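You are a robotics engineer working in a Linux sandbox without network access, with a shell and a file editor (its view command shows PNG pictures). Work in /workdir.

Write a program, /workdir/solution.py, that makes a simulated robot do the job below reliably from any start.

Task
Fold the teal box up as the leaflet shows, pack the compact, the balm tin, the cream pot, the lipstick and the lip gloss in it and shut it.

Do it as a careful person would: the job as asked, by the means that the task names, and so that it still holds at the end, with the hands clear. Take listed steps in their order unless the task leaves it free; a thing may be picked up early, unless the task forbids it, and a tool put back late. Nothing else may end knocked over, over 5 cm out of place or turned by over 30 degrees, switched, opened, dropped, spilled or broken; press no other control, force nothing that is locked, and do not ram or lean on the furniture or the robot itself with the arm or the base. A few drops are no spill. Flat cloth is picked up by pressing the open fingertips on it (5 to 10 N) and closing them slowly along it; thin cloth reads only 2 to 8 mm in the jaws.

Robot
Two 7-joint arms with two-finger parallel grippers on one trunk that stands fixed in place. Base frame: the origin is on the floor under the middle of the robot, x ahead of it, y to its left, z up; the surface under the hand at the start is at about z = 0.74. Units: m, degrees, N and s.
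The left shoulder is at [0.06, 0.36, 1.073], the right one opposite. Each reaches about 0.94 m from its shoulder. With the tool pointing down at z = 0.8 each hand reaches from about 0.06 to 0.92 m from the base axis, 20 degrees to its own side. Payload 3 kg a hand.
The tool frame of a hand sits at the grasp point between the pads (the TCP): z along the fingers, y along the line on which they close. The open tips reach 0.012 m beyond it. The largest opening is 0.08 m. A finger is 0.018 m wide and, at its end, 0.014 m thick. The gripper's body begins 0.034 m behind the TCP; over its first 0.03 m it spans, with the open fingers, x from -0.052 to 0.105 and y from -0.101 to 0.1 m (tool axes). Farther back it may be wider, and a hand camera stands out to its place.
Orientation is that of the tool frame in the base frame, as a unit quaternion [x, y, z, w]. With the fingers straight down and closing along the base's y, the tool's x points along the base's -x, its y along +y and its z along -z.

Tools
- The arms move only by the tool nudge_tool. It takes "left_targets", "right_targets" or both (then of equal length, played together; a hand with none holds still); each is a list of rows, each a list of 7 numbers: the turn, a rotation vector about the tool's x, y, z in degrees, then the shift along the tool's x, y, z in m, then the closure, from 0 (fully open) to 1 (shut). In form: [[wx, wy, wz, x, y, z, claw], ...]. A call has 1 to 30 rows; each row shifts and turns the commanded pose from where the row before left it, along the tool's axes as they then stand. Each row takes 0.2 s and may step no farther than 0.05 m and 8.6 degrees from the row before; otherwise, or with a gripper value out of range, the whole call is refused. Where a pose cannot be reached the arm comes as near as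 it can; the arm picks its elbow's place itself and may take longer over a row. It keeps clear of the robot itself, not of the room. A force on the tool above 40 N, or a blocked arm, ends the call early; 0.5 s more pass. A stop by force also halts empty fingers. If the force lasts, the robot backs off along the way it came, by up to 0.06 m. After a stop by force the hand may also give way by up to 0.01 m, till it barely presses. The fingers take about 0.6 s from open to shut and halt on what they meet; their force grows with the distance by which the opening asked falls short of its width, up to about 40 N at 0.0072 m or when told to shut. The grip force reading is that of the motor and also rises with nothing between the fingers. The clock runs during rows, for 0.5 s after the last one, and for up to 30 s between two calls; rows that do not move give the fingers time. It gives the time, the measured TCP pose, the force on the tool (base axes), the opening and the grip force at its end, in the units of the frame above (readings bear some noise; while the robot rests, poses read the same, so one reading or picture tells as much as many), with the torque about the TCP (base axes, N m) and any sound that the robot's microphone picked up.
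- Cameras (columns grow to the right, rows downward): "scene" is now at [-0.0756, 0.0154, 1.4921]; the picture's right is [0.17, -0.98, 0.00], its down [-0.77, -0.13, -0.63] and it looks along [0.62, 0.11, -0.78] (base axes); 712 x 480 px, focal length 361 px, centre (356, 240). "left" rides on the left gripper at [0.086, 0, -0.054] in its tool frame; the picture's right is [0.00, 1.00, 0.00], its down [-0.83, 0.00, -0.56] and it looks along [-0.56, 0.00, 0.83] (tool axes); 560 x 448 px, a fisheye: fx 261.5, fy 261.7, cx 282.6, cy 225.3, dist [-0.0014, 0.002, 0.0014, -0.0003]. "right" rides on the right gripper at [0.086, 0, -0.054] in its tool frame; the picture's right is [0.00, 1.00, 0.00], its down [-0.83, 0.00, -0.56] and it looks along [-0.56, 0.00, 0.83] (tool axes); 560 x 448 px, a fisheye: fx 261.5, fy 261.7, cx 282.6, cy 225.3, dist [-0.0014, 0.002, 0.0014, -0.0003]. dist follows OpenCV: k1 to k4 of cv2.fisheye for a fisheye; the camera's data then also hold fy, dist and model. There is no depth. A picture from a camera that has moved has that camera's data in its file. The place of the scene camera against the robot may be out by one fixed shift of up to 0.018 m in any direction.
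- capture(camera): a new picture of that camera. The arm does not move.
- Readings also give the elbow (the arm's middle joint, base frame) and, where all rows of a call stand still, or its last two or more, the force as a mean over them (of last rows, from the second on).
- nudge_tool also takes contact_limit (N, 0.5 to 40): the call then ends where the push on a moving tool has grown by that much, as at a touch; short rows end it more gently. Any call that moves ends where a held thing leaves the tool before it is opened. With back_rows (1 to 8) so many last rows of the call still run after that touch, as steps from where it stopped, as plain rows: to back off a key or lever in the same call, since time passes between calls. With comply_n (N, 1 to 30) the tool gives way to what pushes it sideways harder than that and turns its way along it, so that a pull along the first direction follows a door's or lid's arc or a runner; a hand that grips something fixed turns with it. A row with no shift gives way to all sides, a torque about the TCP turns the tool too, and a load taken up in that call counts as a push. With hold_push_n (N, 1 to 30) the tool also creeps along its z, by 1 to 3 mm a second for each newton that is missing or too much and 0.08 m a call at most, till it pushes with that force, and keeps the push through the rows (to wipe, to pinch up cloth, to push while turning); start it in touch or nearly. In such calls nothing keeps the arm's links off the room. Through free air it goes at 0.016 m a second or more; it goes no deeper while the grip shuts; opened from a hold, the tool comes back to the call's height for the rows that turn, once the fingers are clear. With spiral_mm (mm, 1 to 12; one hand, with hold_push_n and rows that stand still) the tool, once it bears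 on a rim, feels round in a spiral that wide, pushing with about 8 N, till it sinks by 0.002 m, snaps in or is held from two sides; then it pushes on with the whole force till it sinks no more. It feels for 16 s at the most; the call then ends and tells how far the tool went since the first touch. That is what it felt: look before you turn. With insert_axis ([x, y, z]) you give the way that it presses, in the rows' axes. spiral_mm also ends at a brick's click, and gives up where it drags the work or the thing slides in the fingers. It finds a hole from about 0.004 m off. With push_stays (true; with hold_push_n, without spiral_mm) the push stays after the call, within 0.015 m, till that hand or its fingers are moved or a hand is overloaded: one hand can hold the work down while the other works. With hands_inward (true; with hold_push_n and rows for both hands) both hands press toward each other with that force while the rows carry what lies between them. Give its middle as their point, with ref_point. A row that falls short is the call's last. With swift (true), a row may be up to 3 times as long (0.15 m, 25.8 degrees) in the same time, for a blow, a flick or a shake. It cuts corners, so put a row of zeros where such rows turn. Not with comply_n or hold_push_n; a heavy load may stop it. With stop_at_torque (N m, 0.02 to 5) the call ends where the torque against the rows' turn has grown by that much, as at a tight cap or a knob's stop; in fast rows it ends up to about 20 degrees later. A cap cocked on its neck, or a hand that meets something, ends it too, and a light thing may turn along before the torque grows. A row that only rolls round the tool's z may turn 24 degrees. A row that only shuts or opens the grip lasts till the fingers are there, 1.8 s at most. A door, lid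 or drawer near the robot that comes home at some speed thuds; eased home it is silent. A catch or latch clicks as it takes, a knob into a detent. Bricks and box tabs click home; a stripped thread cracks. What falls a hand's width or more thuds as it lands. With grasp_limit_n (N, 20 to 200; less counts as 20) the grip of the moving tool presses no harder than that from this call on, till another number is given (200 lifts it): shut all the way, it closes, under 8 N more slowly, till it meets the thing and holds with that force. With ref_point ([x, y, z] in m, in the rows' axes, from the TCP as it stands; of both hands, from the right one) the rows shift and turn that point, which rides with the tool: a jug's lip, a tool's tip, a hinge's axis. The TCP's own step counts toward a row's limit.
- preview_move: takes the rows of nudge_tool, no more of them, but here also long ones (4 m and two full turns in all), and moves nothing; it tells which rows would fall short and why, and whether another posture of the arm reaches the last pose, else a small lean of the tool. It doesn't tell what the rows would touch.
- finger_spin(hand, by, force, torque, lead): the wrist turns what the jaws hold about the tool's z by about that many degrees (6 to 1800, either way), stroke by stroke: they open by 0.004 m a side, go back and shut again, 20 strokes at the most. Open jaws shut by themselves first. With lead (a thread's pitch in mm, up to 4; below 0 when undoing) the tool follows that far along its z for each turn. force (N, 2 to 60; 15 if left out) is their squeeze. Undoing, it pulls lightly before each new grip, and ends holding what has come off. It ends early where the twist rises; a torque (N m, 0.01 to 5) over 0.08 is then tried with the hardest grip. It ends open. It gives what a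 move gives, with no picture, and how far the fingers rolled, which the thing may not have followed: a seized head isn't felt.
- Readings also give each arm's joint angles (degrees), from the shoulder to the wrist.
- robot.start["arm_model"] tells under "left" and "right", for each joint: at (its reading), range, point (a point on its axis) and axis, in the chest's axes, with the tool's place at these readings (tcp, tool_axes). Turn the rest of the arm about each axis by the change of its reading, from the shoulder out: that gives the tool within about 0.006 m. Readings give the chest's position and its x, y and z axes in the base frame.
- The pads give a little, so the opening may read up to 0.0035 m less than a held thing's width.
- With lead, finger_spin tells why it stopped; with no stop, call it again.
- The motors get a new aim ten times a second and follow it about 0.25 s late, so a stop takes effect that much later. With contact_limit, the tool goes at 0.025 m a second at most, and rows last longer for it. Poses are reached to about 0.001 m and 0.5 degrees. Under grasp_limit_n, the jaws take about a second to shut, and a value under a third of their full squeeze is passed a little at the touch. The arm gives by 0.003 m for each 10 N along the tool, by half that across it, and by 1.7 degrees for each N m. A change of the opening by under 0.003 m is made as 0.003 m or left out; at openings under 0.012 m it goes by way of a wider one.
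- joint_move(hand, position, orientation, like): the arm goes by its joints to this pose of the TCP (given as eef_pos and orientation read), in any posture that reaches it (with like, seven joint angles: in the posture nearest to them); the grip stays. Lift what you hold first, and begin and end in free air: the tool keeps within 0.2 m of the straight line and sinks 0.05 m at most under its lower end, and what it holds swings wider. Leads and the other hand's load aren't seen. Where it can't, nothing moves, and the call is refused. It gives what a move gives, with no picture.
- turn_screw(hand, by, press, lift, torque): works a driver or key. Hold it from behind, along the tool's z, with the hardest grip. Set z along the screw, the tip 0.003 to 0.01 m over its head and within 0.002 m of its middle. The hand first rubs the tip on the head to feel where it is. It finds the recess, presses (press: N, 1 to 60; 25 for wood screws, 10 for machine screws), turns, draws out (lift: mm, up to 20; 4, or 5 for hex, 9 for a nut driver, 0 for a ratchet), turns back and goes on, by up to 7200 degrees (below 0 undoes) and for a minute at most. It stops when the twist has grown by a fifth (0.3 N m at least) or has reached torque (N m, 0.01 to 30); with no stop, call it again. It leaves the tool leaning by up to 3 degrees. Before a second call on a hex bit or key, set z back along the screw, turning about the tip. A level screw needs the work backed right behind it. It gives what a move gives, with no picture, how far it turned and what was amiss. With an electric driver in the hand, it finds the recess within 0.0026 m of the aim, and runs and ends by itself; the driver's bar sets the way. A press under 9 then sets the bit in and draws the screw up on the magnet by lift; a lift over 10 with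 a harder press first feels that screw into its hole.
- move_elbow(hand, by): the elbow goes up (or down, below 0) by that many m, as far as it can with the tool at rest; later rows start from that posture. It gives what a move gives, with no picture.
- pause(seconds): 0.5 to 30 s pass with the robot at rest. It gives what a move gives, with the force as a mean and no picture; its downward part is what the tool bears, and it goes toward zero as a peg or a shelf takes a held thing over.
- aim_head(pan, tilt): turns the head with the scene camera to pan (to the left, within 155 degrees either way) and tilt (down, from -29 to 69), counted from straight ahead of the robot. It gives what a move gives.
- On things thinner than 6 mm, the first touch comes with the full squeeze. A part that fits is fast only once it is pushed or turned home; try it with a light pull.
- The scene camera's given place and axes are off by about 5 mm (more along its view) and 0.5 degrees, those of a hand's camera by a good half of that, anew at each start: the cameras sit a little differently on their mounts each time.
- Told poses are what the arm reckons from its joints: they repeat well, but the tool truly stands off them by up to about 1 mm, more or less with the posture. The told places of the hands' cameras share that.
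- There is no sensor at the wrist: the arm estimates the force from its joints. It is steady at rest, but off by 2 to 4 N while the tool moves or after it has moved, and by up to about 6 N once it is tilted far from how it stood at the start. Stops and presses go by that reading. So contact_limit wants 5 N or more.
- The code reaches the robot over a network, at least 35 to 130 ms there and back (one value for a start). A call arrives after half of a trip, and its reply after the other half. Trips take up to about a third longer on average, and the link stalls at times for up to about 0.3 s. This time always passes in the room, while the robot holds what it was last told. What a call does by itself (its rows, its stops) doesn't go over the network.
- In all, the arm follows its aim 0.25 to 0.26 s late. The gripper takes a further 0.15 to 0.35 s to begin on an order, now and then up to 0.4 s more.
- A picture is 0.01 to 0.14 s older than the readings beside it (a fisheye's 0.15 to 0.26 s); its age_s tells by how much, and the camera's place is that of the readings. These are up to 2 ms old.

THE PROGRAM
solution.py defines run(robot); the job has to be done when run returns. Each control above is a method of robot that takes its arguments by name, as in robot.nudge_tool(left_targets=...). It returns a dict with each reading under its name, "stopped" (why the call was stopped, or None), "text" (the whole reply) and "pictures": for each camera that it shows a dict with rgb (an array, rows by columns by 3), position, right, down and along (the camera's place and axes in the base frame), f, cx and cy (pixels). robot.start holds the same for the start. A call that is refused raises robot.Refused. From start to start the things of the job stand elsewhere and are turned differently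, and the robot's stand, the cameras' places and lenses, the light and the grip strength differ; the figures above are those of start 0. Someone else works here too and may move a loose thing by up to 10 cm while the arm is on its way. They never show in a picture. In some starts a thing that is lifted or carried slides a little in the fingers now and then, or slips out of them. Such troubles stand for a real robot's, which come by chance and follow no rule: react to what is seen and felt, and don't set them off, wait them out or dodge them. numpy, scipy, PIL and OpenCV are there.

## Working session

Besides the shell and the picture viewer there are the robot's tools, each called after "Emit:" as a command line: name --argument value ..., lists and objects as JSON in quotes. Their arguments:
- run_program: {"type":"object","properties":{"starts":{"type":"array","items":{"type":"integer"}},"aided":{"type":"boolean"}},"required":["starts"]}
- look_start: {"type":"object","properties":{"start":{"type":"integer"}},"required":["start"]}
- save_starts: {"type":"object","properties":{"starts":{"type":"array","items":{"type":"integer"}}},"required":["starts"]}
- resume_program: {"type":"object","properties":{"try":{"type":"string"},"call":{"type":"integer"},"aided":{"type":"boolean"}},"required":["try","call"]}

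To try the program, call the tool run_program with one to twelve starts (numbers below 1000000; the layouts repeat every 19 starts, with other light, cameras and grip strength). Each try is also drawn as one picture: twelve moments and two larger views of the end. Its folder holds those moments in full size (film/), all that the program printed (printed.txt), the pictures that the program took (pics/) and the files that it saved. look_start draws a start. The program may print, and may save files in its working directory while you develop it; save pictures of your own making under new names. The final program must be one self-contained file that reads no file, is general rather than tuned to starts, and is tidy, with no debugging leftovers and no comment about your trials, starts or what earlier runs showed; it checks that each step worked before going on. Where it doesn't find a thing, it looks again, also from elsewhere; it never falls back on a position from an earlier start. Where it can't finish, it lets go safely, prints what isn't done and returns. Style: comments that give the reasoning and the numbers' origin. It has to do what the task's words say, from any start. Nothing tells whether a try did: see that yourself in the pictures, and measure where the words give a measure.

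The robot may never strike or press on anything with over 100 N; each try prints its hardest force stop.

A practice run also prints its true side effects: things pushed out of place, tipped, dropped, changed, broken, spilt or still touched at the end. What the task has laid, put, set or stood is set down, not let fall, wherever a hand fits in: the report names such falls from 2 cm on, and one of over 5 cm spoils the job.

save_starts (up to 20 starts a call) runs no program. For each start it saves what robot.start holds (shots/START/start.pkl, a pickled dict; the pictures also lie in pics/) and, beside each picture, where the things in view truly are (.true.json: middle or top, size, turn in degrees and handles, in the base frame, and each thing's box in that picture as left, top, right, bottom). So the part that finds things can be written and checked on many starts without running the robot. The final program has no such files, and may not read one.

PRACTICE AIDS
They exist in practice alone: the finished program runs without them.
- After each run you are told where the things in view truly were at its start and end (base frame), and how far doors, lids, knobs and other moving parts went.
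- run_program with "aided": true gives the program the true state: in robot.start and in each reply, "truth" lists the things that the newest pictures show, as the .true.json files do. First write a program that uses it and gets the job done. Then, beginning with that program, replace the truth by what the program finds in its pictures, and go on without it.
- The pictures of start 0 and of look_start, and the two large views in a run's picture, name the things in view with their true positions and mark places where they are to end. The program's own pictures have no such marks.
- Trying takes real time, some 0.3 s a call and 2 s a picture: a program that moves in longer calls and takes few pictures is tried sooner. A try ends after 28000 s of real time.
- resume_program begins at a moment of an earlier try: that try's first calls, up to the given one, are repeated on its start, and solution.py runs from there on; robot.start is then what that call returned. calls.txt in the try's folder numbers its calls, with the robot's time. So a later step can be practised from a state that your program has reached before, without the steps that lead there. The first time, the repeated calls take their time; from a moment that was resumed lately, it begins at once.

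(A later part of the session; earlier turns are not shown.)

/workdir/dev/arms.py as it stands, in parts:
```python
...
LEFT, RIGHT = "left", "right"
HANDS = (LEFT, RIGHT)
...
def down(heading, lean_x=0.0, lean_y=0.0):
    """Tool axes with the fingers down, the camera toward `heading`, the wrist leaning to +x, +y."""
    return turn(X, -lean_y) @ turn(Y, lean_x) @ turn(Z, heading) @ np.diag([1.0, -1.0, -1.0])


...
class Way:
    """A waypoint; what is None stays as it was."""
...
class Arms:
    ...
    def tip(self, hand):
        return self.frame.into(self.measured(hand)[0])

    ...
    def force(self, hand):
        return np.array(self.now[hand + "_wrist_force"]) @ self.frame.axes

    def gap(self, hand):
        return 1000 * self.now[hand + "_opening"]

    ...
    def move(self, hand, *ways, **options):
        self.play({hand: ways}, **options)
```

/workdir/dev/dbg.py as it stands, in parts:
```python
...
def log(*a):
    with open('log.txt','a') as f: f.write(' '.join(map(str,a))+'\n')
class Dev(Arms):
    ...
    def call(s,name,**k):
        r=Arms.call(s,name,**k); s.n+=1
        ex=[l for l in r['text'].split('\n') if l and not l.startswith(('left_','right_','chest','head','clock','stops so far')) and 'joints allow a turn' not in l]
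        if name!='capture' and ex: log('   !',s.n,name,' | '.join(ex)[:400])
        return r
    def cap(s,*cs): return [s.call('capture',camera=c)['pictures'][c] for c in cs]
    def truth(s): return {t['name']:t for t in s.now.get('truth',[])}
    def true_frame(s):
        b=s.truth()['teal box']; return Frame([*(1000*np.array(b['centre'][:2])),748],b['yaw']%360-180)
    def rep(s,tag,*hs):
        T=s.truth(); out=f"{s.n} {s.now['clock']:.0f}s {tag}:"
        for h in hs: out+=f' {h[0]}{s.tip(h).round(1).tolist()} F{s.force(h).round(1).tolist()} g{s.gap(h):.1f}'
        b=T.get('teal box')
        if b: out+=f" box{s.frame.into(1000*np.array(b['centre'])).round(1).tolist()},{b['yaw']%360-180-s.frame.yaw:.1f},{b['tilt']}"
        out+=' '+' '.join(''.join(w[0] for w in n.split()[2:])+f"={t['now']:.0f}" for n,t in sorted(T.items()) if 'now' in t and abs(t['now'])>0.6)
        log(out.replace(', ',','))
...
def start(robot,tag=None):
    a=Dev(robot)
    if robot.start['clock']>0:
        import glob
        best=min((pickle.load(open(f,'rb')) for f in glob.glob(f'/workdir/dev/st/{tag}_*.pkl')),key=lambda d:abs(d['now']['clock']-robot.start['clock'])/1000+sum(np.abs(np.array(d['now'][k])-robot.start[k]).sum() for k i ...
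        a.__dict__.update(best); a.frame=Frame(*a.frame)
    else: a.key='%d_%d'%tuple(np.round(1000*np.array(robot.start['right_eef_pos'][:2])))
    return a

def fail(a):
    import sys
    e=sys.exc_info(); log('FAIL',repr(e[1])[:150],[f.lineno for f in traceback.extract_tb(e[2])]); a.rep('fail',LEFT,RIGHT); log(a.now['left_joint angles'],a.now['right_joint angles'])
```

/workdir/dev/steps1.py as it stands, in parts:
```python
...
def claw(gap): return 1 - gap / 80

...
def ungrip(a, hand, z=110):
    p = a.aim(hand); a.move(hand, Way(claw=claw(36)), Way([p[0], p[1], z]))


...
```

```bash
cd /workdir && cat runs/023_start2/log.txt runs/024_start2/log.txt | cut -c1-260; cat dev/x_front.py
```

```text
68 230s front 0: l[-24.0,194.5,0.8] F[-0.9,4.6,0.0] g0.0 box[1.0,-1.0,1.0],0.0,0 lbe=85 lfe=84 ls=90 rfe=84
69 232s front 30: l[-23.9,177.5,52.9] F[-2.1,4.7,0.9] g0.0 box[1.0,-1.0,1.0],0.0,0 fw=17 iw=13 lbe=85 lfe=84 ls=90 rfe=84 wt=14
70 234s front top: l[-23.8,126.6,94.7] F[0.3,2.4,1.1] g0.0 box[1.0,0.0,1.0],0.0,0 fw=53 iw=12 lbe=85 lfe=88 ls=90 rfe=85 wt=20
71 236s front lifted: box[0.0,1.0,1.0],0.0,0 fw=20 lbe=85 lfe=85 ls=90 rfe=84 wt=6
73 237s start: l[-23.6,217.7,34.3] F[-0.7,0.1,0.7] g33.8 box[0.0,-1.0,1.0],0.0,0 fw=20 lbe=85 lfe=85 ls=90 rfe=84 wt=6
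74 239s 95,44: l[-23.7,201.2,44.8] F[-1.8,4.3,2.2] g33.8 box[1.0,-2.0,1.0],0.0,0 fw=21 iw=1 lbe=85 lfe=85 ls=90 rfe=84 wt=7
75 240s 85,55: l[-23.7,191.6,56.3] F[-2.0,5.1,3.3] g33.5 box[1.0,-2.0,1.0],0.0,0 fw=21 iw=8 lbe=85 lfe=85 ls=90 rfe=84 wt=16
76 242s 72,68: l[-23.6,178.3,68.9] F[-2.3,4.0,1.7] g33.5 box[1.0,-2.0,1.0],0.0,0 fw=25 iw=14 lbe=85 lfe=85 ls=90 rfe=84 wt=23
77 243s 58,78: l[-24.0,163.4,79.0] F[0.7,0.9,0.6] g33.8 box[0.0,-2.0,1.0],0.0,0 fw=41 iw=9 lbe=85 lfe=87 ls=90 rfe=84 wt=20
78 244s 42,86: l[-23.9,148.1,86.3] F[-1.7,2.3,1.2] g33.8 box[0.0,-1.0,1.0],0.0,0 fw=52 iw=9 lbe=85 lfe=88 ls=90 rfe=85 wt=20
79 245s 25,90: l[-23.5,131.1,90.1] F[-1.8,1.2,1.0] g33.8 box[0.0,-1.0,1.0],0.0,0 fw=63 iw=8 lbe=85 lfe=88 ls=90 rfe=86 wt=19
80 247s 5,91: l[-23.3,110.7,91.2] F[-2.0,1.2,1.0] g33.8 box[0.0,-1.0,1.0],0.0,0 fw=78 iw=7 lbe=85 lfe=89 ls=90 rfe=88 wt=17
81 248s -12,89: l[-23.2,93.4,89.2] F[-1.0,1.5,0.2] g33.8 box[0.0,-1.0,1.0],0.0,0 fw=89 iw=6 lbe=85 lfe=90 ls=90 rfe=90 wt=16
82 249s -29,84: l[-23.6,76.9,83.3] F[-2.6,4.6,0.0] g33.5 box[0.0,-3.0,2.0],1.0,0 fw=91 iw=13 lbe=85 lfe=91 ls=90 rfe=92 wt=30
83 250s -38,70: l[-23.5,67.3,70.1] F[0.1,2.4,1.1] g33.8 box[0.0,-3.0,1.0],1.0,0 fw=91 iw=13 lbe=85 lfe=92 ls=90 rfe=94 rs=86 wt=53
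84 251s -40,62: l[-24.0,65.2,62.5] F[-1.6,2.6,1.4] g33.8 box[0.0,-2.0,1.0],1.0,0 fw=91 iw=12 lbe=85 lfe=92 ls=90 rfe=95 rs=86 wt=65
85 252s -42,55: l[-23.7,64.1,55.6] F[-0.8,3.7,1.7] g33.8 box[0.0,-2.0,1.0],1.0,0 fw=91 iw=12 lbe=85 lfe=92 ls=90 rfe=96 rs=88 wt=76
MARK over 89
90 255s -43,48: l[-23.7,62.4,48.9] F[0.6,2.4,2.1] g33.8 box[0.0,-2.0,1.0],1.0,0 fw=90 iw=11 lbe=85 lfe=90 ls=90 rfe=90 rs=90 wt=90
91 256s -44,40: l[-23.4,61.4,41.7] F[0.3,0.6,4.2] g33.8 box[0.0,-2.0,1.0],1.0,0 fw=90 iw=15 lbe=85 lfe=90 ls=90 rfe=90 rs=90 wt=100
92 257s -44,30: l[-23.8,60.2,31.9] F[0.1,0.1,2.6] g34.2 box[0.0,-2.0,1.0],1.0,0 fw=90 iw=27 lbe=85 lfe=90 ls=90 rfe=90 rs=90 wt=102
93 259s -44,20: l[-23.6,61.0,20.9] F[0.3,-1.9,2.6] g34.2 box[1.0,0.0,1.0],0.0,0 fw=90 iw=38 lbe=85 lfe=90 ls=90 rfe=90 rs=90 wt=102
94 260s -44,12: l[-23.4,61.1,12.5] F[0.2,-1.3,1.9] g34.2 box[1.0,0.0,1.0],0.0,0 fw=90 iw=45 lbe=85 lfe=90 ls=90 rfe=90 rs=90 wt=102
97 262s gap 26: l[-23.6,64.1,12.1] F[-0.5,-0.6,-0.2] g24.1 box[1.0,0.0,1.0],0.0,0 fw=90 iw=54 lbe=85 ls=90 rbe=84 rfe=90 rs=90 wt=102
98 264s gap 18: l[-23.9,68.1,12.7] F[-2.5,0.1,-0.8] g18.0 box[1.0,0.0,1.0],0.0,0 fw=89 iw=81 lbe=85 ls=90 rbe=84 rfe=90 rs=90 wt=84
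99 266s gap 13: l[-23.5,70.9,12.0] F[-1.8,0.1,-0.5] g11.5 box[1.0,0.0,1.0],0.0,0 fw=89 iw=96 lbe=84 ls=90 rbe=84 rfe=90 rs=90 wt=78
100 267s gap 0: l[-23.4,73.0,12.0] F[-1.4,0.3,0.3] g6.5 box[1.0,0.0,1.0],0.0,0 fw=90 iw=106 lbe=84 ls=90 rbe=84 rfe=90 rs=89 wt=74
103 269s free: l[-23.8,72.2,100.0] F[-1.0,1.3,-1.3] g30.2 box[1.0,0.0,1.0],0.0,0 fw=90 iw=105 lbe=84 ls=90 rbe=84 rfe=90 rs=89 wt=74
68 230s front 0: l[-23.6,194.6,0.8] F[-1.7,4.5,1.3] g0.0 box[1.0,-1.0,1.0],0.0,0 lbe=85 lfe=84 ls=90 rfe=84
69 232s front 30: l[-23.6,177.2,53.3] F[-1.1,3.9,-0.5] g0.0 box[1.0,-1.0,1.0],0.0,0 fw=17 iw=13 lbe=85 lfe=84 ls=90 rfe=84 wt=14
70 234s front top: l[-23.6,116.9,98.7] F[-0.9,2.9,0.3] g0.0 box[0.0,0.0,1.0],0.0,0 fw=61 iw=10 lbe=85 lfe=88 ls=90 rfe=86 wt=17
71 236s front lifted: box[0.0,0.0,1.0],0.0,0 fw=25 lbe=85 lfe=85 ls=90 rfe=84 wt=5
73 238s start: l[-24.0,215.8,30.2] F[-1.0,-0.2,-0.3] g33.8 box[1.0,1.0,1.0],0.0,0 fw=25 lbe=85 lfe=85 ls=90 rfe=84 wt=5
75 246s over: l[-23.8,64.5,55.9] F[-1.9,2.2,1.6] g33.8 box[0.0,-1.0,1.0],1.0,0 fw=90 iw=12 lbe=85 lfe=90 ls=90 rfe=96 rs=88 wt=75
76 250s down: l[-23.8,61.4,12.5] F[0.8,-0.4,1.9] g34.2 box[1.0,1.0,1.0],0.0,0 fw=90 iw=44 lbe=85 lfe=90 ls=90 rfe=91 rs=90 wt=102
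   ! 78 nudge_tool stopped in row 4 (left hand): the held thing left the tool; the commanded pose is now the measured one
FAIL Halted('stopped in row 4 (left hand): the held thing left the tool; the commanded pose is now the measured one') [234, 227, 123, 120]
78 253s fail: l[-24.0,68.1,12.1] F[-1.5,1.7,0.6] g16.9 r[102.1,-40.3,28.4] F[3.0,-1.3,0.6] g1.8 box[1.0,0.0,1.0],0.0,0 fw=90 iw=74 lbe=85 lfe=90 ls=90 rfe=90 rs=90 wt=92
[83.2, 48.4, -31.5, 102.2, 37.6, 40.1, 30.8] [-4.5, 26.7, 12.0, 131.4, 41.4, 25.8, -122.1]

def run(robot):
    a = start(robot,'ears')
    try:
        x=-24; h=LEFT
        lift_edge(a, h, vec(x, 75, 0), Y, 107, 180, 66, 'front', bite=2.5, grow=1, shrink=4)
        gap=34; back=FINGER+gap/2
        P=lambda v,z: vec(x,75+v+back,z)
        a.move(h, Way(P(118,100),down(180),claw(gap)), Way(P(112,34),step=15)); a.cap(h); a.rep('start',h)
        for v,z in ((95,44),(85,55),(72,68),(58,78),(42,86),(25,90),(5,91),(-12,89),(-29,84),(-38,70),(-40,62),(-42,55)):
            a.move(h, Way(P(v,z),step=6)); a.rep(f'{v},{z}',h)
        a.cap(h,RIGHT,'scene'); a.move(h,Way()); a.mark('over')
        for v,z in ((-43,48),(-44,40),(-44,30),(-44,20),(-44,12)):
            a.move(h, Way(P(v,z),step=3)); a.rep(f'{v},{z}',h)
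        a.cap(h,RIGHT)
        for g in (26,18,13,0):
            a.move(h, Way([x,77-max(g,7)/2,12],None,claw(g),step=2),Way(),Way()); a.rep(f'gap {g}',h)
        a.cap(h,RIGHT)
        a.move(h, Way(claw=claw(30)),Way([x,72,100])); a.rep('free',h); a.cap(h,RIGHT)
    except Exception: fail(a)
```

```bash
cd /workdir && python - <<'E'
s=open('dev/arms.py').read()
s+='''
    def squeeze(self, hand, *ways):
        """A move that closes on yielding card, which the robot may take for a lost hold: go on then."""
        for _ in range(3):
            try:
                return self.move(hand, *ways)
            except Halted as why:
                if "left the tool" not in str(why):
                    raise
'''
open('dev/arms.py','w').write(s)
s=open('dev/steps1.py').read()
s=s.replace("for g in (26,18,13,0): a.move(h,","for g in (26,18,13,0): a.squeeze(h,")
open('dev/steps1.py','w').write(s)
E
cat dev/arms.py dev/dbg.py dev/steps1.py dev/x.py > solution.py
```

```text
(no output)
```

Emit:
resume_program --try "022_start6" --call 62 --aided true

```text
start 6: the program ran to its end; ended at 380 s after 64 calls; force stops 0; side effects: flat box right side is still touched; picture: runs/025_start6/film.png
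truly, at the start (base frame, m): teal box middle [0.638, -0.144, 0.749], turned -180.0 degrees; compact middle [0.734, 0.107, 0.757], turned -66.0 degrees; teal box inside top [0.638, -0.145, 0.75], turned -180.0 degrees; balm tin middle [0.85, 0.175, 0.749], turned -155.0 degrees; cream pot middle [0.644, 0.188, 0.76], turned -36.0 degrees; lipstick middle [0.771, 0.266, 0.758], turned 73.0 degrees; lip gloss middle [0.509, 0.221, 0.757], turned 168.0 degrees; kit board middle [0.63, -0.155, 0.744], turned -90.0 degrees; teal box back wall middle [0.638, -0.244, 0.749], turned to -0.0 degrees (shut 90.0, open 0.0); teal box left side middle [0.765, -0.144, 0.749], turned to 0.0 degrees (shut 90.0, open 0.0); teal box front wall middle [0.638, -0.043, 0.749], turned to -0.0 degrees (shut 90.0, open 0.0); teal box wall top middle [0.638, -0.014, 0.749], turned to -0.0 degrees (shut 90.0, open 0.0); teal box left back ear middle [0.765, -0.243, 0.749], turned to 0.0 degrees (shut 90.0, open 0.0); teal box right side middle [0.511, -0.144, 0.749], turned to 0.0 degrees (shut 90.0, open 0.0); teal box left front ear middle [0.765, -0.042, 0.749], turned to -0.0 degrees (shut 90.0, open 0.0); teal box inner wall middle [0.638, 0.013, 0.749], turned to -0.0 degrees (shut 90.0, open 0.0)
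truly, at the end (base frame, m): teal box middle [0.516, -0.094, 0.749], turned 179.0 degrees; compact middle [0.735, 0.107, 0.757], turned -66.0 degrees; teal box inside top [0.516, -0.095, 0.75], turned 179.0 degrees; balm tin middle [0.85, 0.175, 0.749], turned -155.0 degrees; cream pot middle [0.645, 0.188, 0.76], turned -36.0 degrees; lipstick middle [0.772, 0.266, 0.758], turned 73.0 degrees; lip gloss middle [0.51, 0.22, 0.757], turned 168.0 degrees; teal box right side middle [0.415, -0.092, 0.775], turned to 90.2 degrees (shut 90.0, open 0.0); teal box right front ear middle [0.446, -0.019, 0.775], turned to 87.9 degrees (shut 90.0, open 0.0); teal box inner wall middle [0.517, -0.01, 0.799], turned to 60.9 degrees (shut 90.0, open 0.0); teal box lid flap middle [0.512, -0.358, 0.771], turned to 100.7 degrees (shut 90.0, open 0.0); teal box front wall middle [0.518, -0.002, 0.768], turned to 47.7 degrees (shut 90.0, open 0.0); teal box right back ear middle [0.441, -0.168, 0.775], turned to 83.8 degrees (shut 90.0, open 0.0); teal box wall top middle [0.518, 0.015, 0.79], turned to 55.6 degrees (shut 90.0, open 0.0); teal box left lid wing middle [0.606, -0.297, 0.769], turned to 102.9 degrees (shut 90.0, open 0.0); teal box lid middle [0.513, -0.291, 0.749], turned to 0.0 degrees (shut 90.0, open 0.0)
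truly, parts that move: teal box back wall turns from 90 (shut) to 0 (open) degrees: -0 at the start, -0.5 to 0.2 on the way, -0 at the end; teal box left side turns from 90 (shut) to 0 (open) degrees: 0 at the start, 0 to 148.3 on the way, 89.6 at the end; teal box front wall turns from 90 (shut) to 0 (open) degrees: -0 at the start, -1 to 90.6 on the way, 47.7 at the end; teal box wall top turns from 90 (shut) to 0 (open) degrees: -0 at the start, -0.1 to 101.9 on the way, 55.6 at the end; teal box left back ear turns from 90 (shut) to 0 (open) degrees: 0 at the start, -25.9 to 142.2 on the way, 83.9 at the end; teal box right side turns from 90 (shut) to 0 (open) degrees: 0 at the start, 0 to 149.9 on the way, 90.2 at the end; teal box left front ear turns from 90 (shut) to 0 (open) degrees: -0 at the start, -26 to 142 on the way, 89.6 at the end; teal box inner wall turns from 90 (shut) to 0 (open) degrees: -0 at the start, -0 to 106.8 on the way, 60.9 at the end
```

```bash
cd /workdir && cut -c1-230 runs/025_start6/log.txt; ls runs/025_start6/pics | head -50
```

```text
65 221s front 0: l[-22.6,194.0,1.1] F[-0.5,3.8,4.5] g0.0 box[0.0,-1.0,1.0],0.0,0 lbe=84 lfe=84 ls=90 rfe=84
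66 223s front 30: l[-24.3,176.5,52.0] F[-0.7,2.3,-0.2] g0.0 box[0.0,-2.0,1.0],0.0,0 fw=17 iw=12 lbe=84 lfe=84 ls=90 rfe=84 wt=13
67 225s front top: l[-23.8,116.5,97.6] F[1.5,0.7,1.0] g0.0 box[-1.0,-1.0,1.0],0.0,0 fw=60 iw=10 lbe=84 lfe=88 ls=90 rfe=86 wt=16
68 227s front lifted: box[0.0,0.0,1.0],0.0,0 fw=25 lbe=84 lfe=85 ls=90 wt=5
70 228s start: l[-23.0,214.7,29.4] F[0.6,-0.5,0.4] g33.9 box[0.0,0.0,1.0],0.0,0 fw=25 lbe=84 lfe=85 ls=90 rfe=85 wt=5
72 237s over: l[-23.4,64.1,54.9] F[1.2,1.9,3.9] g33.9 box[-1.0,-2.0,1.0],1.0,0 fw=90 iw=10 lbe=84 lfe=90 ls=90 rfe=95 rs=88 wt=80
73 241s down: l[-23.4,60.5,11.5] F[1.3,-2.0,1.8] g33.9 box[0.0,0.0,1.0],0.0,0 fw=90 iw=46 lbe=84 lfe=90 ls=90 rfe=90 rs=90 wt=102
   ! 75 nudge_tool stopped in row 4 (left hand): the held thing left the tool; the commanded pose is now the measured one
   ! 77 nudge_tool stopped in row 4 (left hand): the held thing left the tool; the commanded pose is now the measured one
79 249s shut: l[-24.1,72.5,12.1] F[1.1,-3.2,0.4] g6.3 box[0.0,0.0,1.0],0.0,0 fw=90 iw=107 lbe=84 lfe=90 ls=89 rfe=90 rs=90 wt=74
['stopped', 'text', 'clock', 'left_eef_pos', 'left_orientation', 'left_wrist_force', 'left_wrist_torque', 'left_opening', 'left_gripper_force', 'left_joint angles', 'left_elbow', 'right_eef_pos', 'right_orientation', 'right_wrist_
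right_joint angles: [-1.1, 40.3, 11.3, 107.2, 28.0, 32.9, -104.8]
right_elbow: [0.3259, -0.349, 1.2609]
left joints allow a turn about the tool's z of: [280.0, -100.0]
chest position: [0.0, 0.0002, 1.0731]
chest axes: [[1.0, 0.0, 0.0], [0.0, 1.0, 0.0], [0.0, 0.0, 1.0]]
head pan, tilt: [-3.1, 49.4]
80 250s free: l[-24.1,72.2,70.0] F[0.5,-1.0,-0.7] g30.4 box[0.0,0.0,1.0],0.0,0 fw=90 iw=105 lbe=84 lfe=90 ls=90 rfe=90 rs=90 wt=74
88 268s nearwing 0: r[-153.9,-230.6,0.9] F[-7.7,-0.3,2.7] g0.0 box[0.0,0.0,1.0],0.0,0 lbe=84 rbe=84 rs=90
89 271s nearwing 30: r[-147.6,-231.0,21.5] F[-7.8,-2.1,-0.4] g0.0 box[1.0,0.0,1.0],0.0,0 lbe=84 rbe=84 rlw=28 rs=90
90 272s nearwing top: r[-122.8,-230.9,43.4] F[-6.1,-3.2,6.7] g0.0 box[1.0,0.0,1.0],0.0,0 lbe=84 rbe=84 rlw=71 rs=90
91 274s nearwing lifted: box[1.0,0.0,1.0],0.0,0 lbe=84 rbe=84 rlw=33 rs=90
93 291s nearwing held: r[-78.2,-225.4,9.7] F[-0.9,-0.0,3.8] g0.0 box[0.0,0.0,1.0],1.0,0 lbe=84 rbe=84 rlw=170 rs=90
94 294s nearwing rest: box[0.0,0.0,1.0],1.0,0 lbe=84 rbe=84 rlw=102 rs=90
98 303s drag: l[-185.9,0.3,18.4] F[0.6,-0.6,0.0] g1.8 box[-85.0,0.5,1.0],0.0,0 fw=90 iw=102 rbe=84 rfe=90 rs=90 wt=74
103 313s farwing 0: r[155.9,-232.2,2.2] F[10.5,-1.4,0.0] g0.0 box[2.0,-1.0,1.0],0.0,0 lbe=84 llw=2 rbe=84 rlw=102 rs=90
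104 315s farwing 30: r[148.0,-232.6,24.2] F[7.5,-2.6,1.0] g0.0 box[2.0,-1.0,1.0],0.0,0 lbe=84 llw=32 rbe=84 rlw=102 rs=90
105 317s farwing top: r[122.7,-230.6,42.6] F[3.3,-0.4,2.7] g0.0 box[2.0,-1.0,1.0],0.0,0 lbe=84 llw=76 rbe=84 rlw=102 rs=90
106 318s farwing lifted: box[2.0,-1.0,1.0],0.0,0 lbe=84 llw=36 rbe=84 rlw=102 rs=90
108 336s farwing held: r[78.7,-225.3,9.2] F[1.3,-0.9,2.8] g0.0 box[1.0,0.0,1.0],0.0,0 lbe=84 llw=172 rbe=84 rlw=102 rs=90
109 338s farwing rest: box[1.0,-1.0,1.0],0.0,0 lbe=84 llw=103 rbe=84 rlw=102 rs=90
113 345s tuck 0: r[20.3,-326.4,0.9] F[1.1,-8.5,1.7] g0.0 box[1.0,0.0,1.0],0.0,0 lbe=84 llw=103 rbe=84 rlw=102 rs=90
114 347s tuck 30: r[20.4,-319.6,23.3] F[1.9,-8.4,0.9] g0.0 box[0.0,0.0,1.0],0.0,0 lbe=84 llw=103 lf=30 rbe=84 rlw=102 rs=90
115 349s tuck top: r[20.9,-295.0,43.9] F[0.1,-4.4,3.4] g0.0 box[0.0,0.0,1.0],0.0,0 lbe=84 llw=103 lf=72 rbe=84 rlw=102 rs=90
116 350s tuck lifted: box[1.0,0.0,1.0],0.0,0 lbe=84 llw=103 lf=34 rbe=84 rlw=102 rs=90
119 371s tuck held: r[0.1,-245.7,8.2] F[0.9,0.0,3.1] g0.0 box[0.0,0.0,1.0],0.0,0 lbe=84 llw=103 lf=168 rbe=84 rlw=102 rs=90
120 374s tuck rest: box[0.0,0.0,1.0],0.0,0 lbe=84 llw=103 lf=101 rbe=84 rlw=102 rs=90
126 380s grip: l[-101.0,34.0,28.3] F[1.1,-1.1,0.7] g1.8 box[0.0,0.0,1.0],0.0,0 fw=48 iw=61 llw=103 lf=101 rbe=84 rfe=88 rs=90 wt=56
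MARK wings 126
087_left.json
087_left.png
093_left.json
093_left.png
113_right.json
113_right.png
131_right.json
131_right.png
142_right.json
142_right.png
156_scene.json
156_scene.png
157_right.json
157_right.png
```

View /workdir/runs/025_start6/film.png

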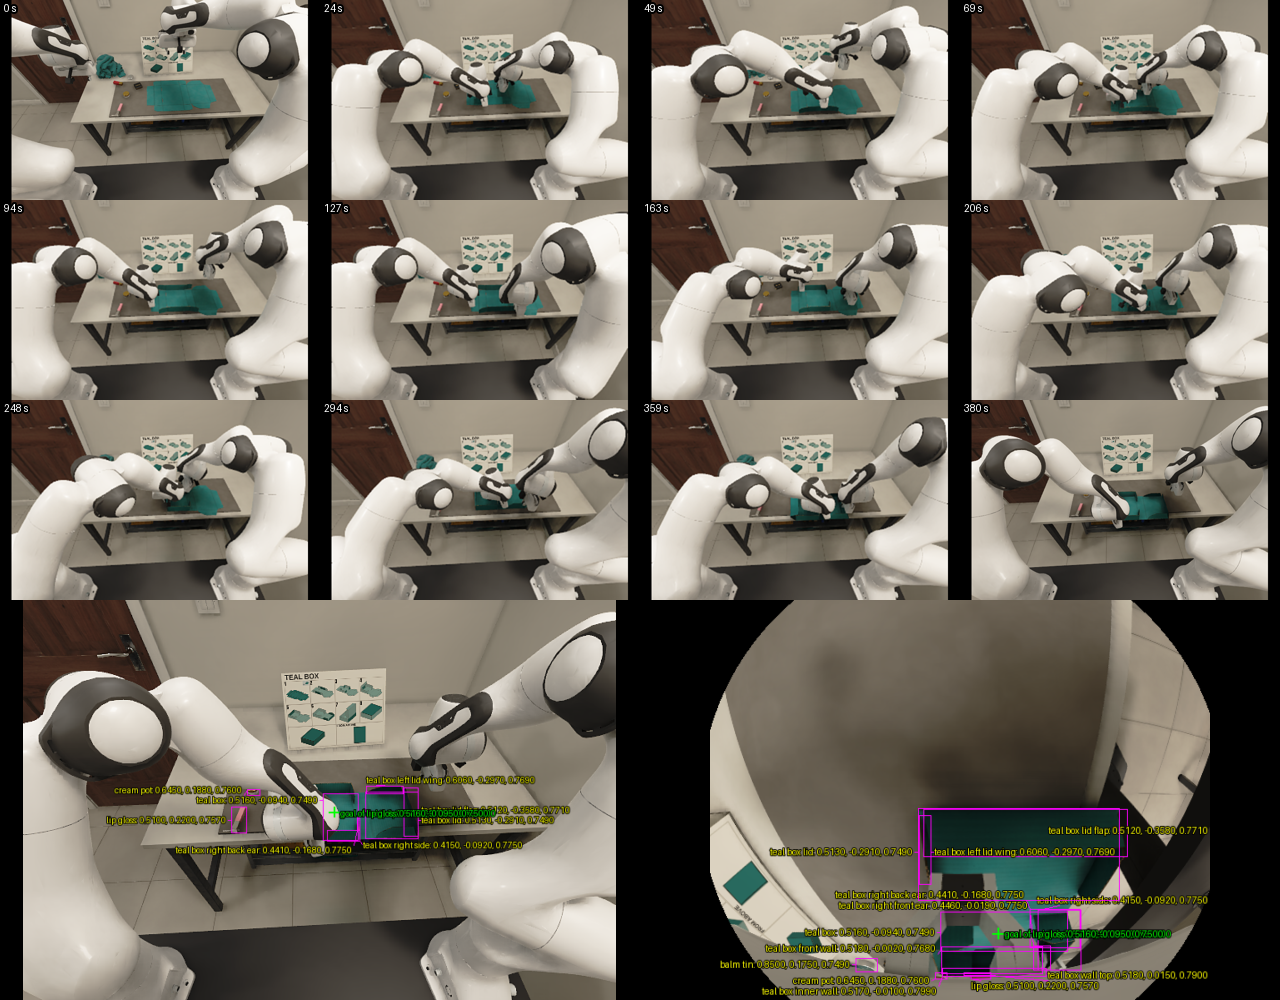

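```bash
cd /workdir && cp dev/x.py dev/x_wings.py && python - <<'E'
s=open('dev/dbg.py').read()
s=s.replace("""    if robot.start['clock']>0:
""","""    if robot.start['clock']>0 and tag is None:
        a.key='r'; a.claw={h:(1.0 if a.gap(h)<8 else 1-a.gap(h)/80) for h in HANDS}
        if 'teal box' not in a.truth(): a.cap('scene'); a.call('pause',seconds=0.5)
        a.frame=a.true_frame()
    elif robot.start['clock']>0:
""")
open('dev/dbg.py','w').write(s)
E
cat > dev/x.py <<'E'

def run(robot):
    a = start(robot); h=LEFT
    try:
        a.rep('start',LEFT,RIGHT); a.cap(LEFT,RIGHT)
        a.move(h, Way([-24,72,70],None,1.0),Way(),Way(),Way())
        for z in (57,55,53,51,49,47):
            a.move(h, Way([-24,71,z],step=1.5),Way(),Way()); a.rep(f'z{z}',h)
        a.move(h, Way([-24,72,70])); a.rep('up',h); a.cap(LEFT)
    except Exception: fail(a)
E
cat dev/arms.py dev/dbg.py dev/steps1.py dev/x.py > solution.py; sed -n 76,84p runs/025_start6/calls.txt | cut -c1-150
```

```text
76 245.1 s nudge_tool
77 246.3 s nudge_tool
78 247.5 s nudge_tool
79 248.9 s nudge_tool
80 250.4 s nudge_tool
81 253.2 s nudge_tool
82 256.0 s nudge_tool
83 257.9 s nudge_tool
84 259.9 s nudge_tool
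```

Emit:
resume_program --try "025_start6" --call 80 --aided true

```text
start 6: the program ran to its end; ended at 263 s after 11 calls; force stops 0; side effects: flat box left side is still touched; picture: runs/026_start6/film.png
truly, at the start (base frame, m): teal box middle [0.638, -0.144, 0.749], turned -180.0 degrees; compact middle [0.734, 0.107, 0.757], turned -66.0 degrees; teal box inside top [0.638, -0.145, 0.75], turned -180.0 degrees; balm tin middle [0.85, 0.175, 0.749], turned -155.0 degrees; cream pot middle [0.644, 0.188, 0.76], turned -36.0 degrees; lipstick middle [0.771, 0.266, 0.758], turned 73.0 degrees; lip gloss middle [0.509, 0.221, 0.757], turned 168.0 degrees; kit board middle [0.63, -0.155, 0.744], turned -90.0 degrees; teal box back wall middle [0.638, -0.244, 0.749], turned to -0.0 degrees (shut 90.0, open 0.0); teal box left side middle [0.765, -0.144, 0.749], turned to 0.0 degrees (shut 90.0, open 0.0); teal box front wall middle [0.638, -0.043, 0.749], turned to -0.0 degrees (shut 90.0, open 0.0); teal box wall top middle [0.638, -0.014, 0.749], turned to -0.0 degrees (shut 90.0, open 0.0); teal box left back ear middle [0.765, -0.243, 0.749], turned to 0.0 degrees (shut 90.0, open 0.0); teal box right side middle [0.511, -0.144, 0.749], turned to 0.0 degrees (shut 90.0, open 0.0); teal box left front ear middle [0.765, -0.042, 0.749], turned to -0.0 degrees (shut 90.0, open 0.0); teal box inner wall middle [0.638, 0.013, 0.749], turned to -0.0 degrees (shut 90.0, open 0.0)
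truly, at the end (base frame, m): teal box middle [0.583, -0.174, 0.749], turned 179.0 degrees; compact middle [0.735, 0.107, 0.757], turned -66.0 degrees; teal box inside top [0.583, -0.176, 0.75], turned 179.0 degrees; balm tin middle [0.85, 0.175, 0.749], turned -155.0 degrees; cream pot middle [0.645, 0.188, 0.76], turned -36.0 degrees; lipstick middle [0.772, 0.266, 0.758], turned 73.0 degrees; lip gloss middle [0.51, 0.221, 0.757], turned 168.0 degrees; teal box wall top middle [0.585, -0.102, 0.802], turned to 73.7 degrees (shut 90.0, open 0.0); teal box left back ear middle [0.655, -0.251, 0.775], turned to 83.9 degrees (shut 90.0, open 0.0); teal box left side middle [0.685, -0.177, 0.775], turned to 89.8 degrees (shut 90.0, open 0.0); teal box inner wall middle [0.585, -0.105, 0.777], turned to 104.6 degrees (shut 90.0, open 0.0); teal box front wall middle [0.585, -0.1, 0.775], turned to 89.6 degrees (shut 90.0, open 0.0); kit board middle [0.631, -0.155, 0.744], turned -90.0 degrees; teal box right side middle [0.483, -0.172, 0.775], turned to 90.3 degrees (shut 90.0, open 0.0); teal box back wall middle [0.581, -0.275, 0.749], turned to -0.2 degrees (shut 90.0, open 0.0); teal box left lid wing middle [0.697, -0.378, 0.749], turned to 0.1 degrees (shut 90.0, open 0.0)
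truly, parts that move: teal box back wall turns from 90 (shut) to 0 (open) degrees: -0 at the start, -0.4 to -0 on the way, -0.2 at the end; teal box left side turns from 90 (shut) to 0 (open) degrees: 0 at the start, 0 to 90 on the way, 89.8 at the end; teal box front wall turns from 90 (shut) to 0 (open) degrees: -0 at the start, -0 to 90.6 on the way, 89.6 at the end; teal box wall top turns from 90 (shut) to 0 (open) degrees: -0 at the start, -0 to 101.9 on the way, 73.7 at the end; teal box left back ear turns from 90 (shut) to 0 (open) degrees: 0 at the start, 0 to 83.9 on the way, 83.9 at the end; teal box right side turns from 90 (shut) to 0 (open) degrees: 0 at the start, 0 to 90.4 on the way, 90.3 at the end; teal box left front ear turns from 90 (shut) to 0 (open) degrees: -0 at the start, -0 to 90.1 on the way, 89.6 at the end; teal box inner wall turns from 90 (shut) to 0 (open) degrees: -0 at the start, -0 to 106.8 on the way, 104.6 at the end
```

```bash
cd /workdir && cut -c1-230 runs/026_start6/log.txt; ls runs/026_start6/pics
```

```text
0 250s start: l[-24.0,72.1,70.1] F[0.5,-1.0,-0.7] g30.4 r[101.5,-41.7,27.2] F[-1.6,1.3,0.6] g1.8 box[0.0,0.0,1.0],0.0,0 fw=90 iw=105 lbe=84 lfe=90 ls=90 rfe=90 rs=90 wt=74
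4 255s z57: l[-23.4,71.2,57.0] F[1.3,0.3,-0.2] g0.0 box[0.0,0.0,1.0],0.0,0 fw=90 iw=105 lbe=84 ls=90 rfe=90 rs=90 wt=73
5 256s z55: l[-23.4,70.9,55.3] F[1.6,0.2,2.7] g0.0 box[0.0,-1.0,1.0],0.0,0 fw=90 iw=105 lbe=84 ls=90 rfe=90 rs=90 wt=74
6 258s z53: l[-23.3,70.9,55.1] F[0.8,0.8,5.0] g0.0 box[0.0,-1.0,1.0],0.0,0 fw=90 iw=105 lbe=84 ls=90 rfe=90 rs=90 wt=74
7 259s z51: l[-23.3,70.7,54.9] F[-1.4,2.2,9.3] g0.0 box[0.0,-1.0,1.0],0.0,0 fw=90 iw=105 lbe=84 ls=90 rfe=90 rs=90 wt=74
8 261s z49: l[-23.2,70.5,54.8] F[1.1,1.9,11.6] g0.0 box[0.0,-1.0,1.0],0.0,0 fw=90 iw=105 lbe=84 ls=90 rfe=90 rs=90 wt=73
9 262s z47: l[-23.0,70.4,55.0] F[0.1,1.7,15.1] g0.0 box[0.0,-1.0,1.0],0.0,0 fw=90 iw=105 lbe=84 ls=90 rfe=90 rs=90 wt=73
10 263s up: l[-24.6,71.9,69.6] F[0.8,-0.4,1.6] g0.0 box[0.0,0.0,1.0],0.0,0 fw=90 iw=105 lbe=84 ls=90 rfe=90 rs=90 wt=74
107_left.json
107_left.png
108_right.json
108_right.png
118_left.json
118_left.png
```

```bash
cd /workdir && cat dev/crop.py && python dev/crop.py 2 2 100,120,460,448 runs/026_start6/pics/107_left.png runs/026_start6/pics/118_left.png
```

```text
import sys
from PIL import Image
# usage: crop.py cols scale x0,y0,x1,y1 files...
cols,sc=int(sys.argv[1]),float(sys.argv[2]); b=tuple(map(int,sys.argv[3].split(',')))
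ims=[Image.open(f).convert('RGB').crop(b).resize((int((b[2]-b[0])*sc),int((b[3]-b[1])*sc)),Image.BICUBIC) for f in sys.argv[4:]]
w,h=ims[0].size; W=Image.new('RGB',(w*cols,h*((len(ims)+cols-1)//cols)))
for i,im in enumerate(ims): W.paste(im,(w*(i%cols),h*(i//cols)))
W.save('/workdir/m.png')
```

View /workdir/m.png

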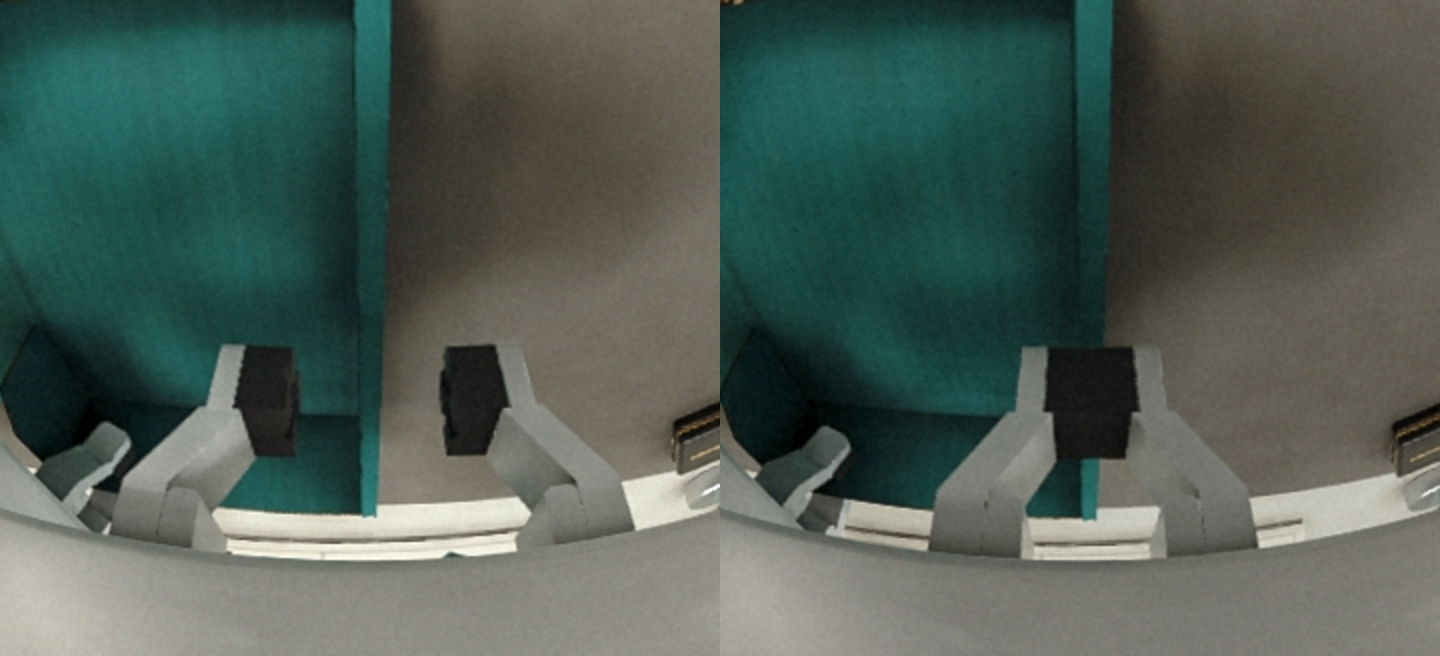

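```bash
cd /workdir && cat > dev/x.py <<'E'

def run(robot):
    a = start(robot); h=LEFT
    def R(tag):
        T=a.truth(); log(tag, a.tip(h).round(1), a.force(h).round(1), round(a.gap(h),1), a.now['left_gripper_force'], [T.get('teal box '+k,{}).get('now') for k in ('front wall','wall top','inner wall')])
    def look():
        a.move(h, Way([0,72,75],None,claw(70)),Way([0,70,62],down(270,0,-20)),Way(),Way()); a.cap(h); a.move(h,Way([0,72,75],down(180),claw(30)))
    try:
        ungrip(a,RIGHT); a.move(RIGHT,Way([60,-280,140],down(270)))
        look()
        a.move(h, Way([0,72.5,20],step=15)); R('in')
        a.squeeze(h, Way(claw=claw(6.0))); R('g6')
        for z in (18,16,14,12,10):
            a.squeeze(h, Way([0,72.5,z],step=1)); R(f'z{z}')
        a.move(h, Way([0,72.5,a.tip(h)[2]])); a.move(h,Way(claw=claw(30))); R('open')
        look(); R('end')
    except Exception: fail(a)
E
cat dev/arms.py dev/dbg.py dev/steps1.py dev/x.py > solution.py
```

```text
(no output)
```

Emit:
resume_program --try "025_start6" --call 80 --aided true

```text
start 6: the program ran to its end; ended at 276 s after 17 calls; force stops 0; side effects: none; picture: runs/027_start6/film.png
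truly, at the start (base frame, m): teal box middle [0.638, -0.144, 0.749], turned -180.0 degrees; compact middle [0.734, 0.107, 0.757], turned -66.0 degrees; teal box inside top [0.638, -0.145, 0.75], turned -180.0 degrees; balm tin middle [0.85, 0.175, 0.749], turned -155.0 degrees; cream pot middle [0.644, 0.188, 0.76], turned -36.0 degrees; lipstick middle [0.771, 0.266, 0.758], turned 73.0 degrees; lip gloss middle [0.509, 0.221, 0.757], turned 168.0 degrees; kit board middle [0.63, -0.155, 0.744], turned -90.0 degrees; teal box back wall middle [0.638, -0.244, 0.749], turned to -0.0 degrees (shut 90.0, open 0.0); teal box left side middle [0.765, -0.144, 0.749], turned to 0.0 degrees (shut 90.0, open 0.0); teal box front wall middle [0.638, -0.043, 0.749], turned to -0.0 degrees (shut 90.0, open 0.0); teal box wall top middle [0.638, -0.014, 0.749], turned to -0.0 degrees (shut 90.0, open 0.0); teal box left back ear middle [0.765, -0.243, 0.749], turned to 0.0 degrees (shut 90.0, open 0.0); teal box right side middle [0.511, -0.144, 0.749], turned to 0.0 degrees (shut 90.0, open 0.0); teal box left front ear middle [0.765, -0.042, 0.749], turned to -0.0 degrees (shut 90.0, open 0.0); teal box inner wall middle [0.638, 0.013, 0.749], turned to -0.0 degrees (shut 90.0, open 0.0)
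truly, at the end (base frame, m): teal box middle [0.584, -0.174, 0.749], turned 179.0 degrees; compact middle [0.735, 0.107, 0.757], turned -66.0 degrees; teal box inside top [0.584, -0.175, 0.75], turned 179.0 degrees; balm tin middle [0.85, 0.175, 0.749], turned -155.0 degrees; cream pot middle [0.645, 0.188, 0.76], turned -36.0 degrees; lipstick middle [0.772, 0.266, 0.758], turned 73.0 degrees; lip gloss middle [0.51, 0.221, 0.757], turned 168.0 degrees; teal box wall top middle [0.585, -0.102, 0.801], turned to 80.2 degrees (shut 90.0, open 0.0); teal box inner wall middle [0.585, -0.104, 0.776], turned to 98.9 degrees (shut 90.0, open 0.0); teal box front wall middle [0.585, -0.099, 0.775], turned to 89.5 degrees (shut 90.0, open 0.0); teal box left front ear middle [0.657, -0.103, 0.775], turned to 89.6 degrees (shut 90.0, open 0.0); kit board middle [0.631, -0.155, 0.744], turned -90.0 degrees; teal box right side middle [0.483, -0.173, 0.775], turned to 90.3 degrees (shut 90.0, open 0.0); teal box left side middle [0.685, -0.176, 0.775], turned to 89.7 degrees (shut 90.0, open 0.0); teal box lid flap middle [0.58, -0.465, 0.749], turned to 0.0 degrees (shut 90.0, open 0.0); teal box right back ear middle [0.51, -0.248, 0.775], turned to 83.8 degrees (shut 90.0, open 0.0)
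truly, parts that move: teal box back wall turns from 90 (shut) to 0 (open) degrees: -0 at the start, -0.1 to -0 on the way, -0.1 at the end; teal box left side turns from 90 (shut) to 0 (open) degrees: 0 at the start, 0 to 89.7 on the way, 89.7 at the end; teal box front wall turns from 90 (shut) to 0 (open) degrees: -0 at the start, -0 to 89.6 on the way, 89.5 at the end; teal box wall top turns from 90 (shut) to 0 (open) degrees: -0 at the start, -0 to 80.2 on the way, 80.2 at the end; teal box left back ear turns from 90 (shut) to 0 (open) degrees: 0 at the start, 0 to 83.9 on the way, 83.9 at the end; teal box right side turns from 90 (shut) to 0 (open) degrees: 0 at the start, 0 to 90.3 on the way, 90.3 at the end; teal box left front ear turns from 90 (shut) to 0 (open) degrees: -0 at the start, -0 to 89.8 on the way, 89.6 at the end; teal box inner wall turns from 90 (shut) to 0 (open) degrees: -0 at the start, -0 to 105.2 on the way, 98.9 at the end
```

```bash
cd /workdir && cut -c1-230 runs/027_start6/log.txt; ls runs/027_start6/pics; python dev/crop.py 1 2.5 0,120,560,380 runs/027_start6/pics/*left.png
```

```text
in [ 0.7 72.9 20.2] [ 0.6 -0.6  0.8] 30.4 0.0 [None, 73.4, 105.2]
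g6 [ 0.5 72.5 20. ] [ 0.7 -0.7  0. ] 6.3 36.4 [None, 78.5, 101.9]
z18 [ 0.5 72.5 20. ] [-0.7  0.3  3.8] 6.3 36.7 [None, 78.5, 101.9]
z16 [ 0.5 72.4 20. ] [-2.2  1.4  7.6] 6.3 36.1 [None, 78.4, 102.0]
z14 [ 0.5 72.4 19.9] [-3.6  2.6 11.5] 6.3 36.3 [None, 78.2, 102.2]
z12 [ 0.6 72.3 19.8] [-5.5  4.2 15.5] 6.3 35.9 [None, 78.1, 102.3]
z10 [ 0.6 72.1 19.8] [-7.   5.5 19.3] 6.3 36.4 [None, 78.0, 102.4]
open [ 0.6 72.3 19.9] [ 0.6 -0.8 -0.1] 30.4 0.1 [None, 80.1, 99.0]
end [-0.  72.1 74.5] [ 1.4  0.1 -0.5] 30.4 0.0 [None, 80.2, 98.9]
111_left.json
111_left.png
124_left.json
124_left.png
```

View /workdir/m.png

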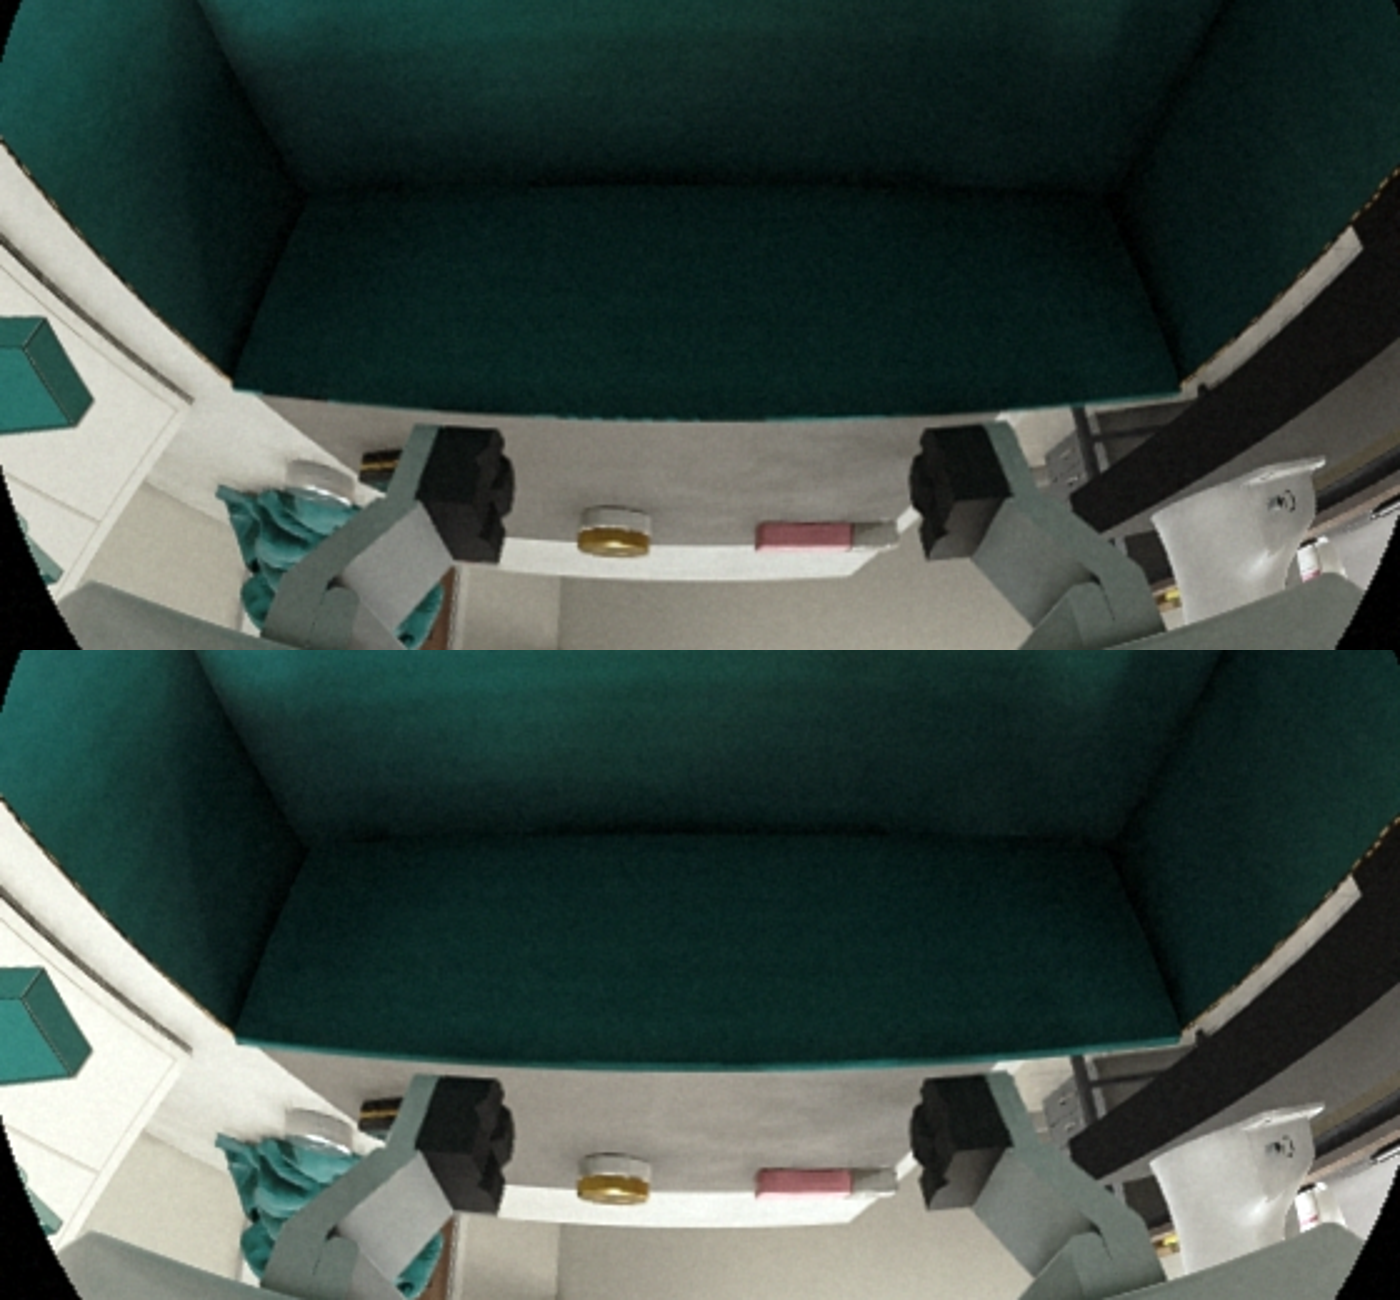

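```bash
cd /workdir && cat > dev/x.py <<'E'

def run(robot):
    a = start(robot); h=LEFT
    def R(tag):
        T=a.truth(); log(tag, a.tip(h).round(1), a.force(h).round(1), round(a.gap(h),1), a.now['left_gripper_force'], [T.get('teal box '+k,{}).get('now') for k in ('front wall','wall top','inner wall')])
    try:
        a.call('pause',seconds=20); R('wait')
        a.move(h, Way([0,72,70],None,1.0),Way(),Way(),Way())
        for z in (56,54,52,49,46):
            a.move(h, Way([0,68,z],step=1.5),Way(),Way()); R(f'z{z}')
        a.move(h, Way([0,72,70])); R('up')
        for k in range(3):
            a.move(h, Way(claw=claw(24)), Way([0,72.5,12],step=15)); 
            a.squeeze(h, Way(claw=claw(6.0) if k<2 else 1.0)); R('g6')
            a.move(h,Way(claw=claw(24))); R('open')
        log(a.truth()['teal box wall top'], a.truth()['teal box'])
    except Exception: fail(a)
E
cat dev/arms.py dev/dbg.py dev/steps1.py dev/x.py > solution.py; tail -1 runs/027_start6/calls.txt
```

```text
97 275.8 s nudge_tool
```

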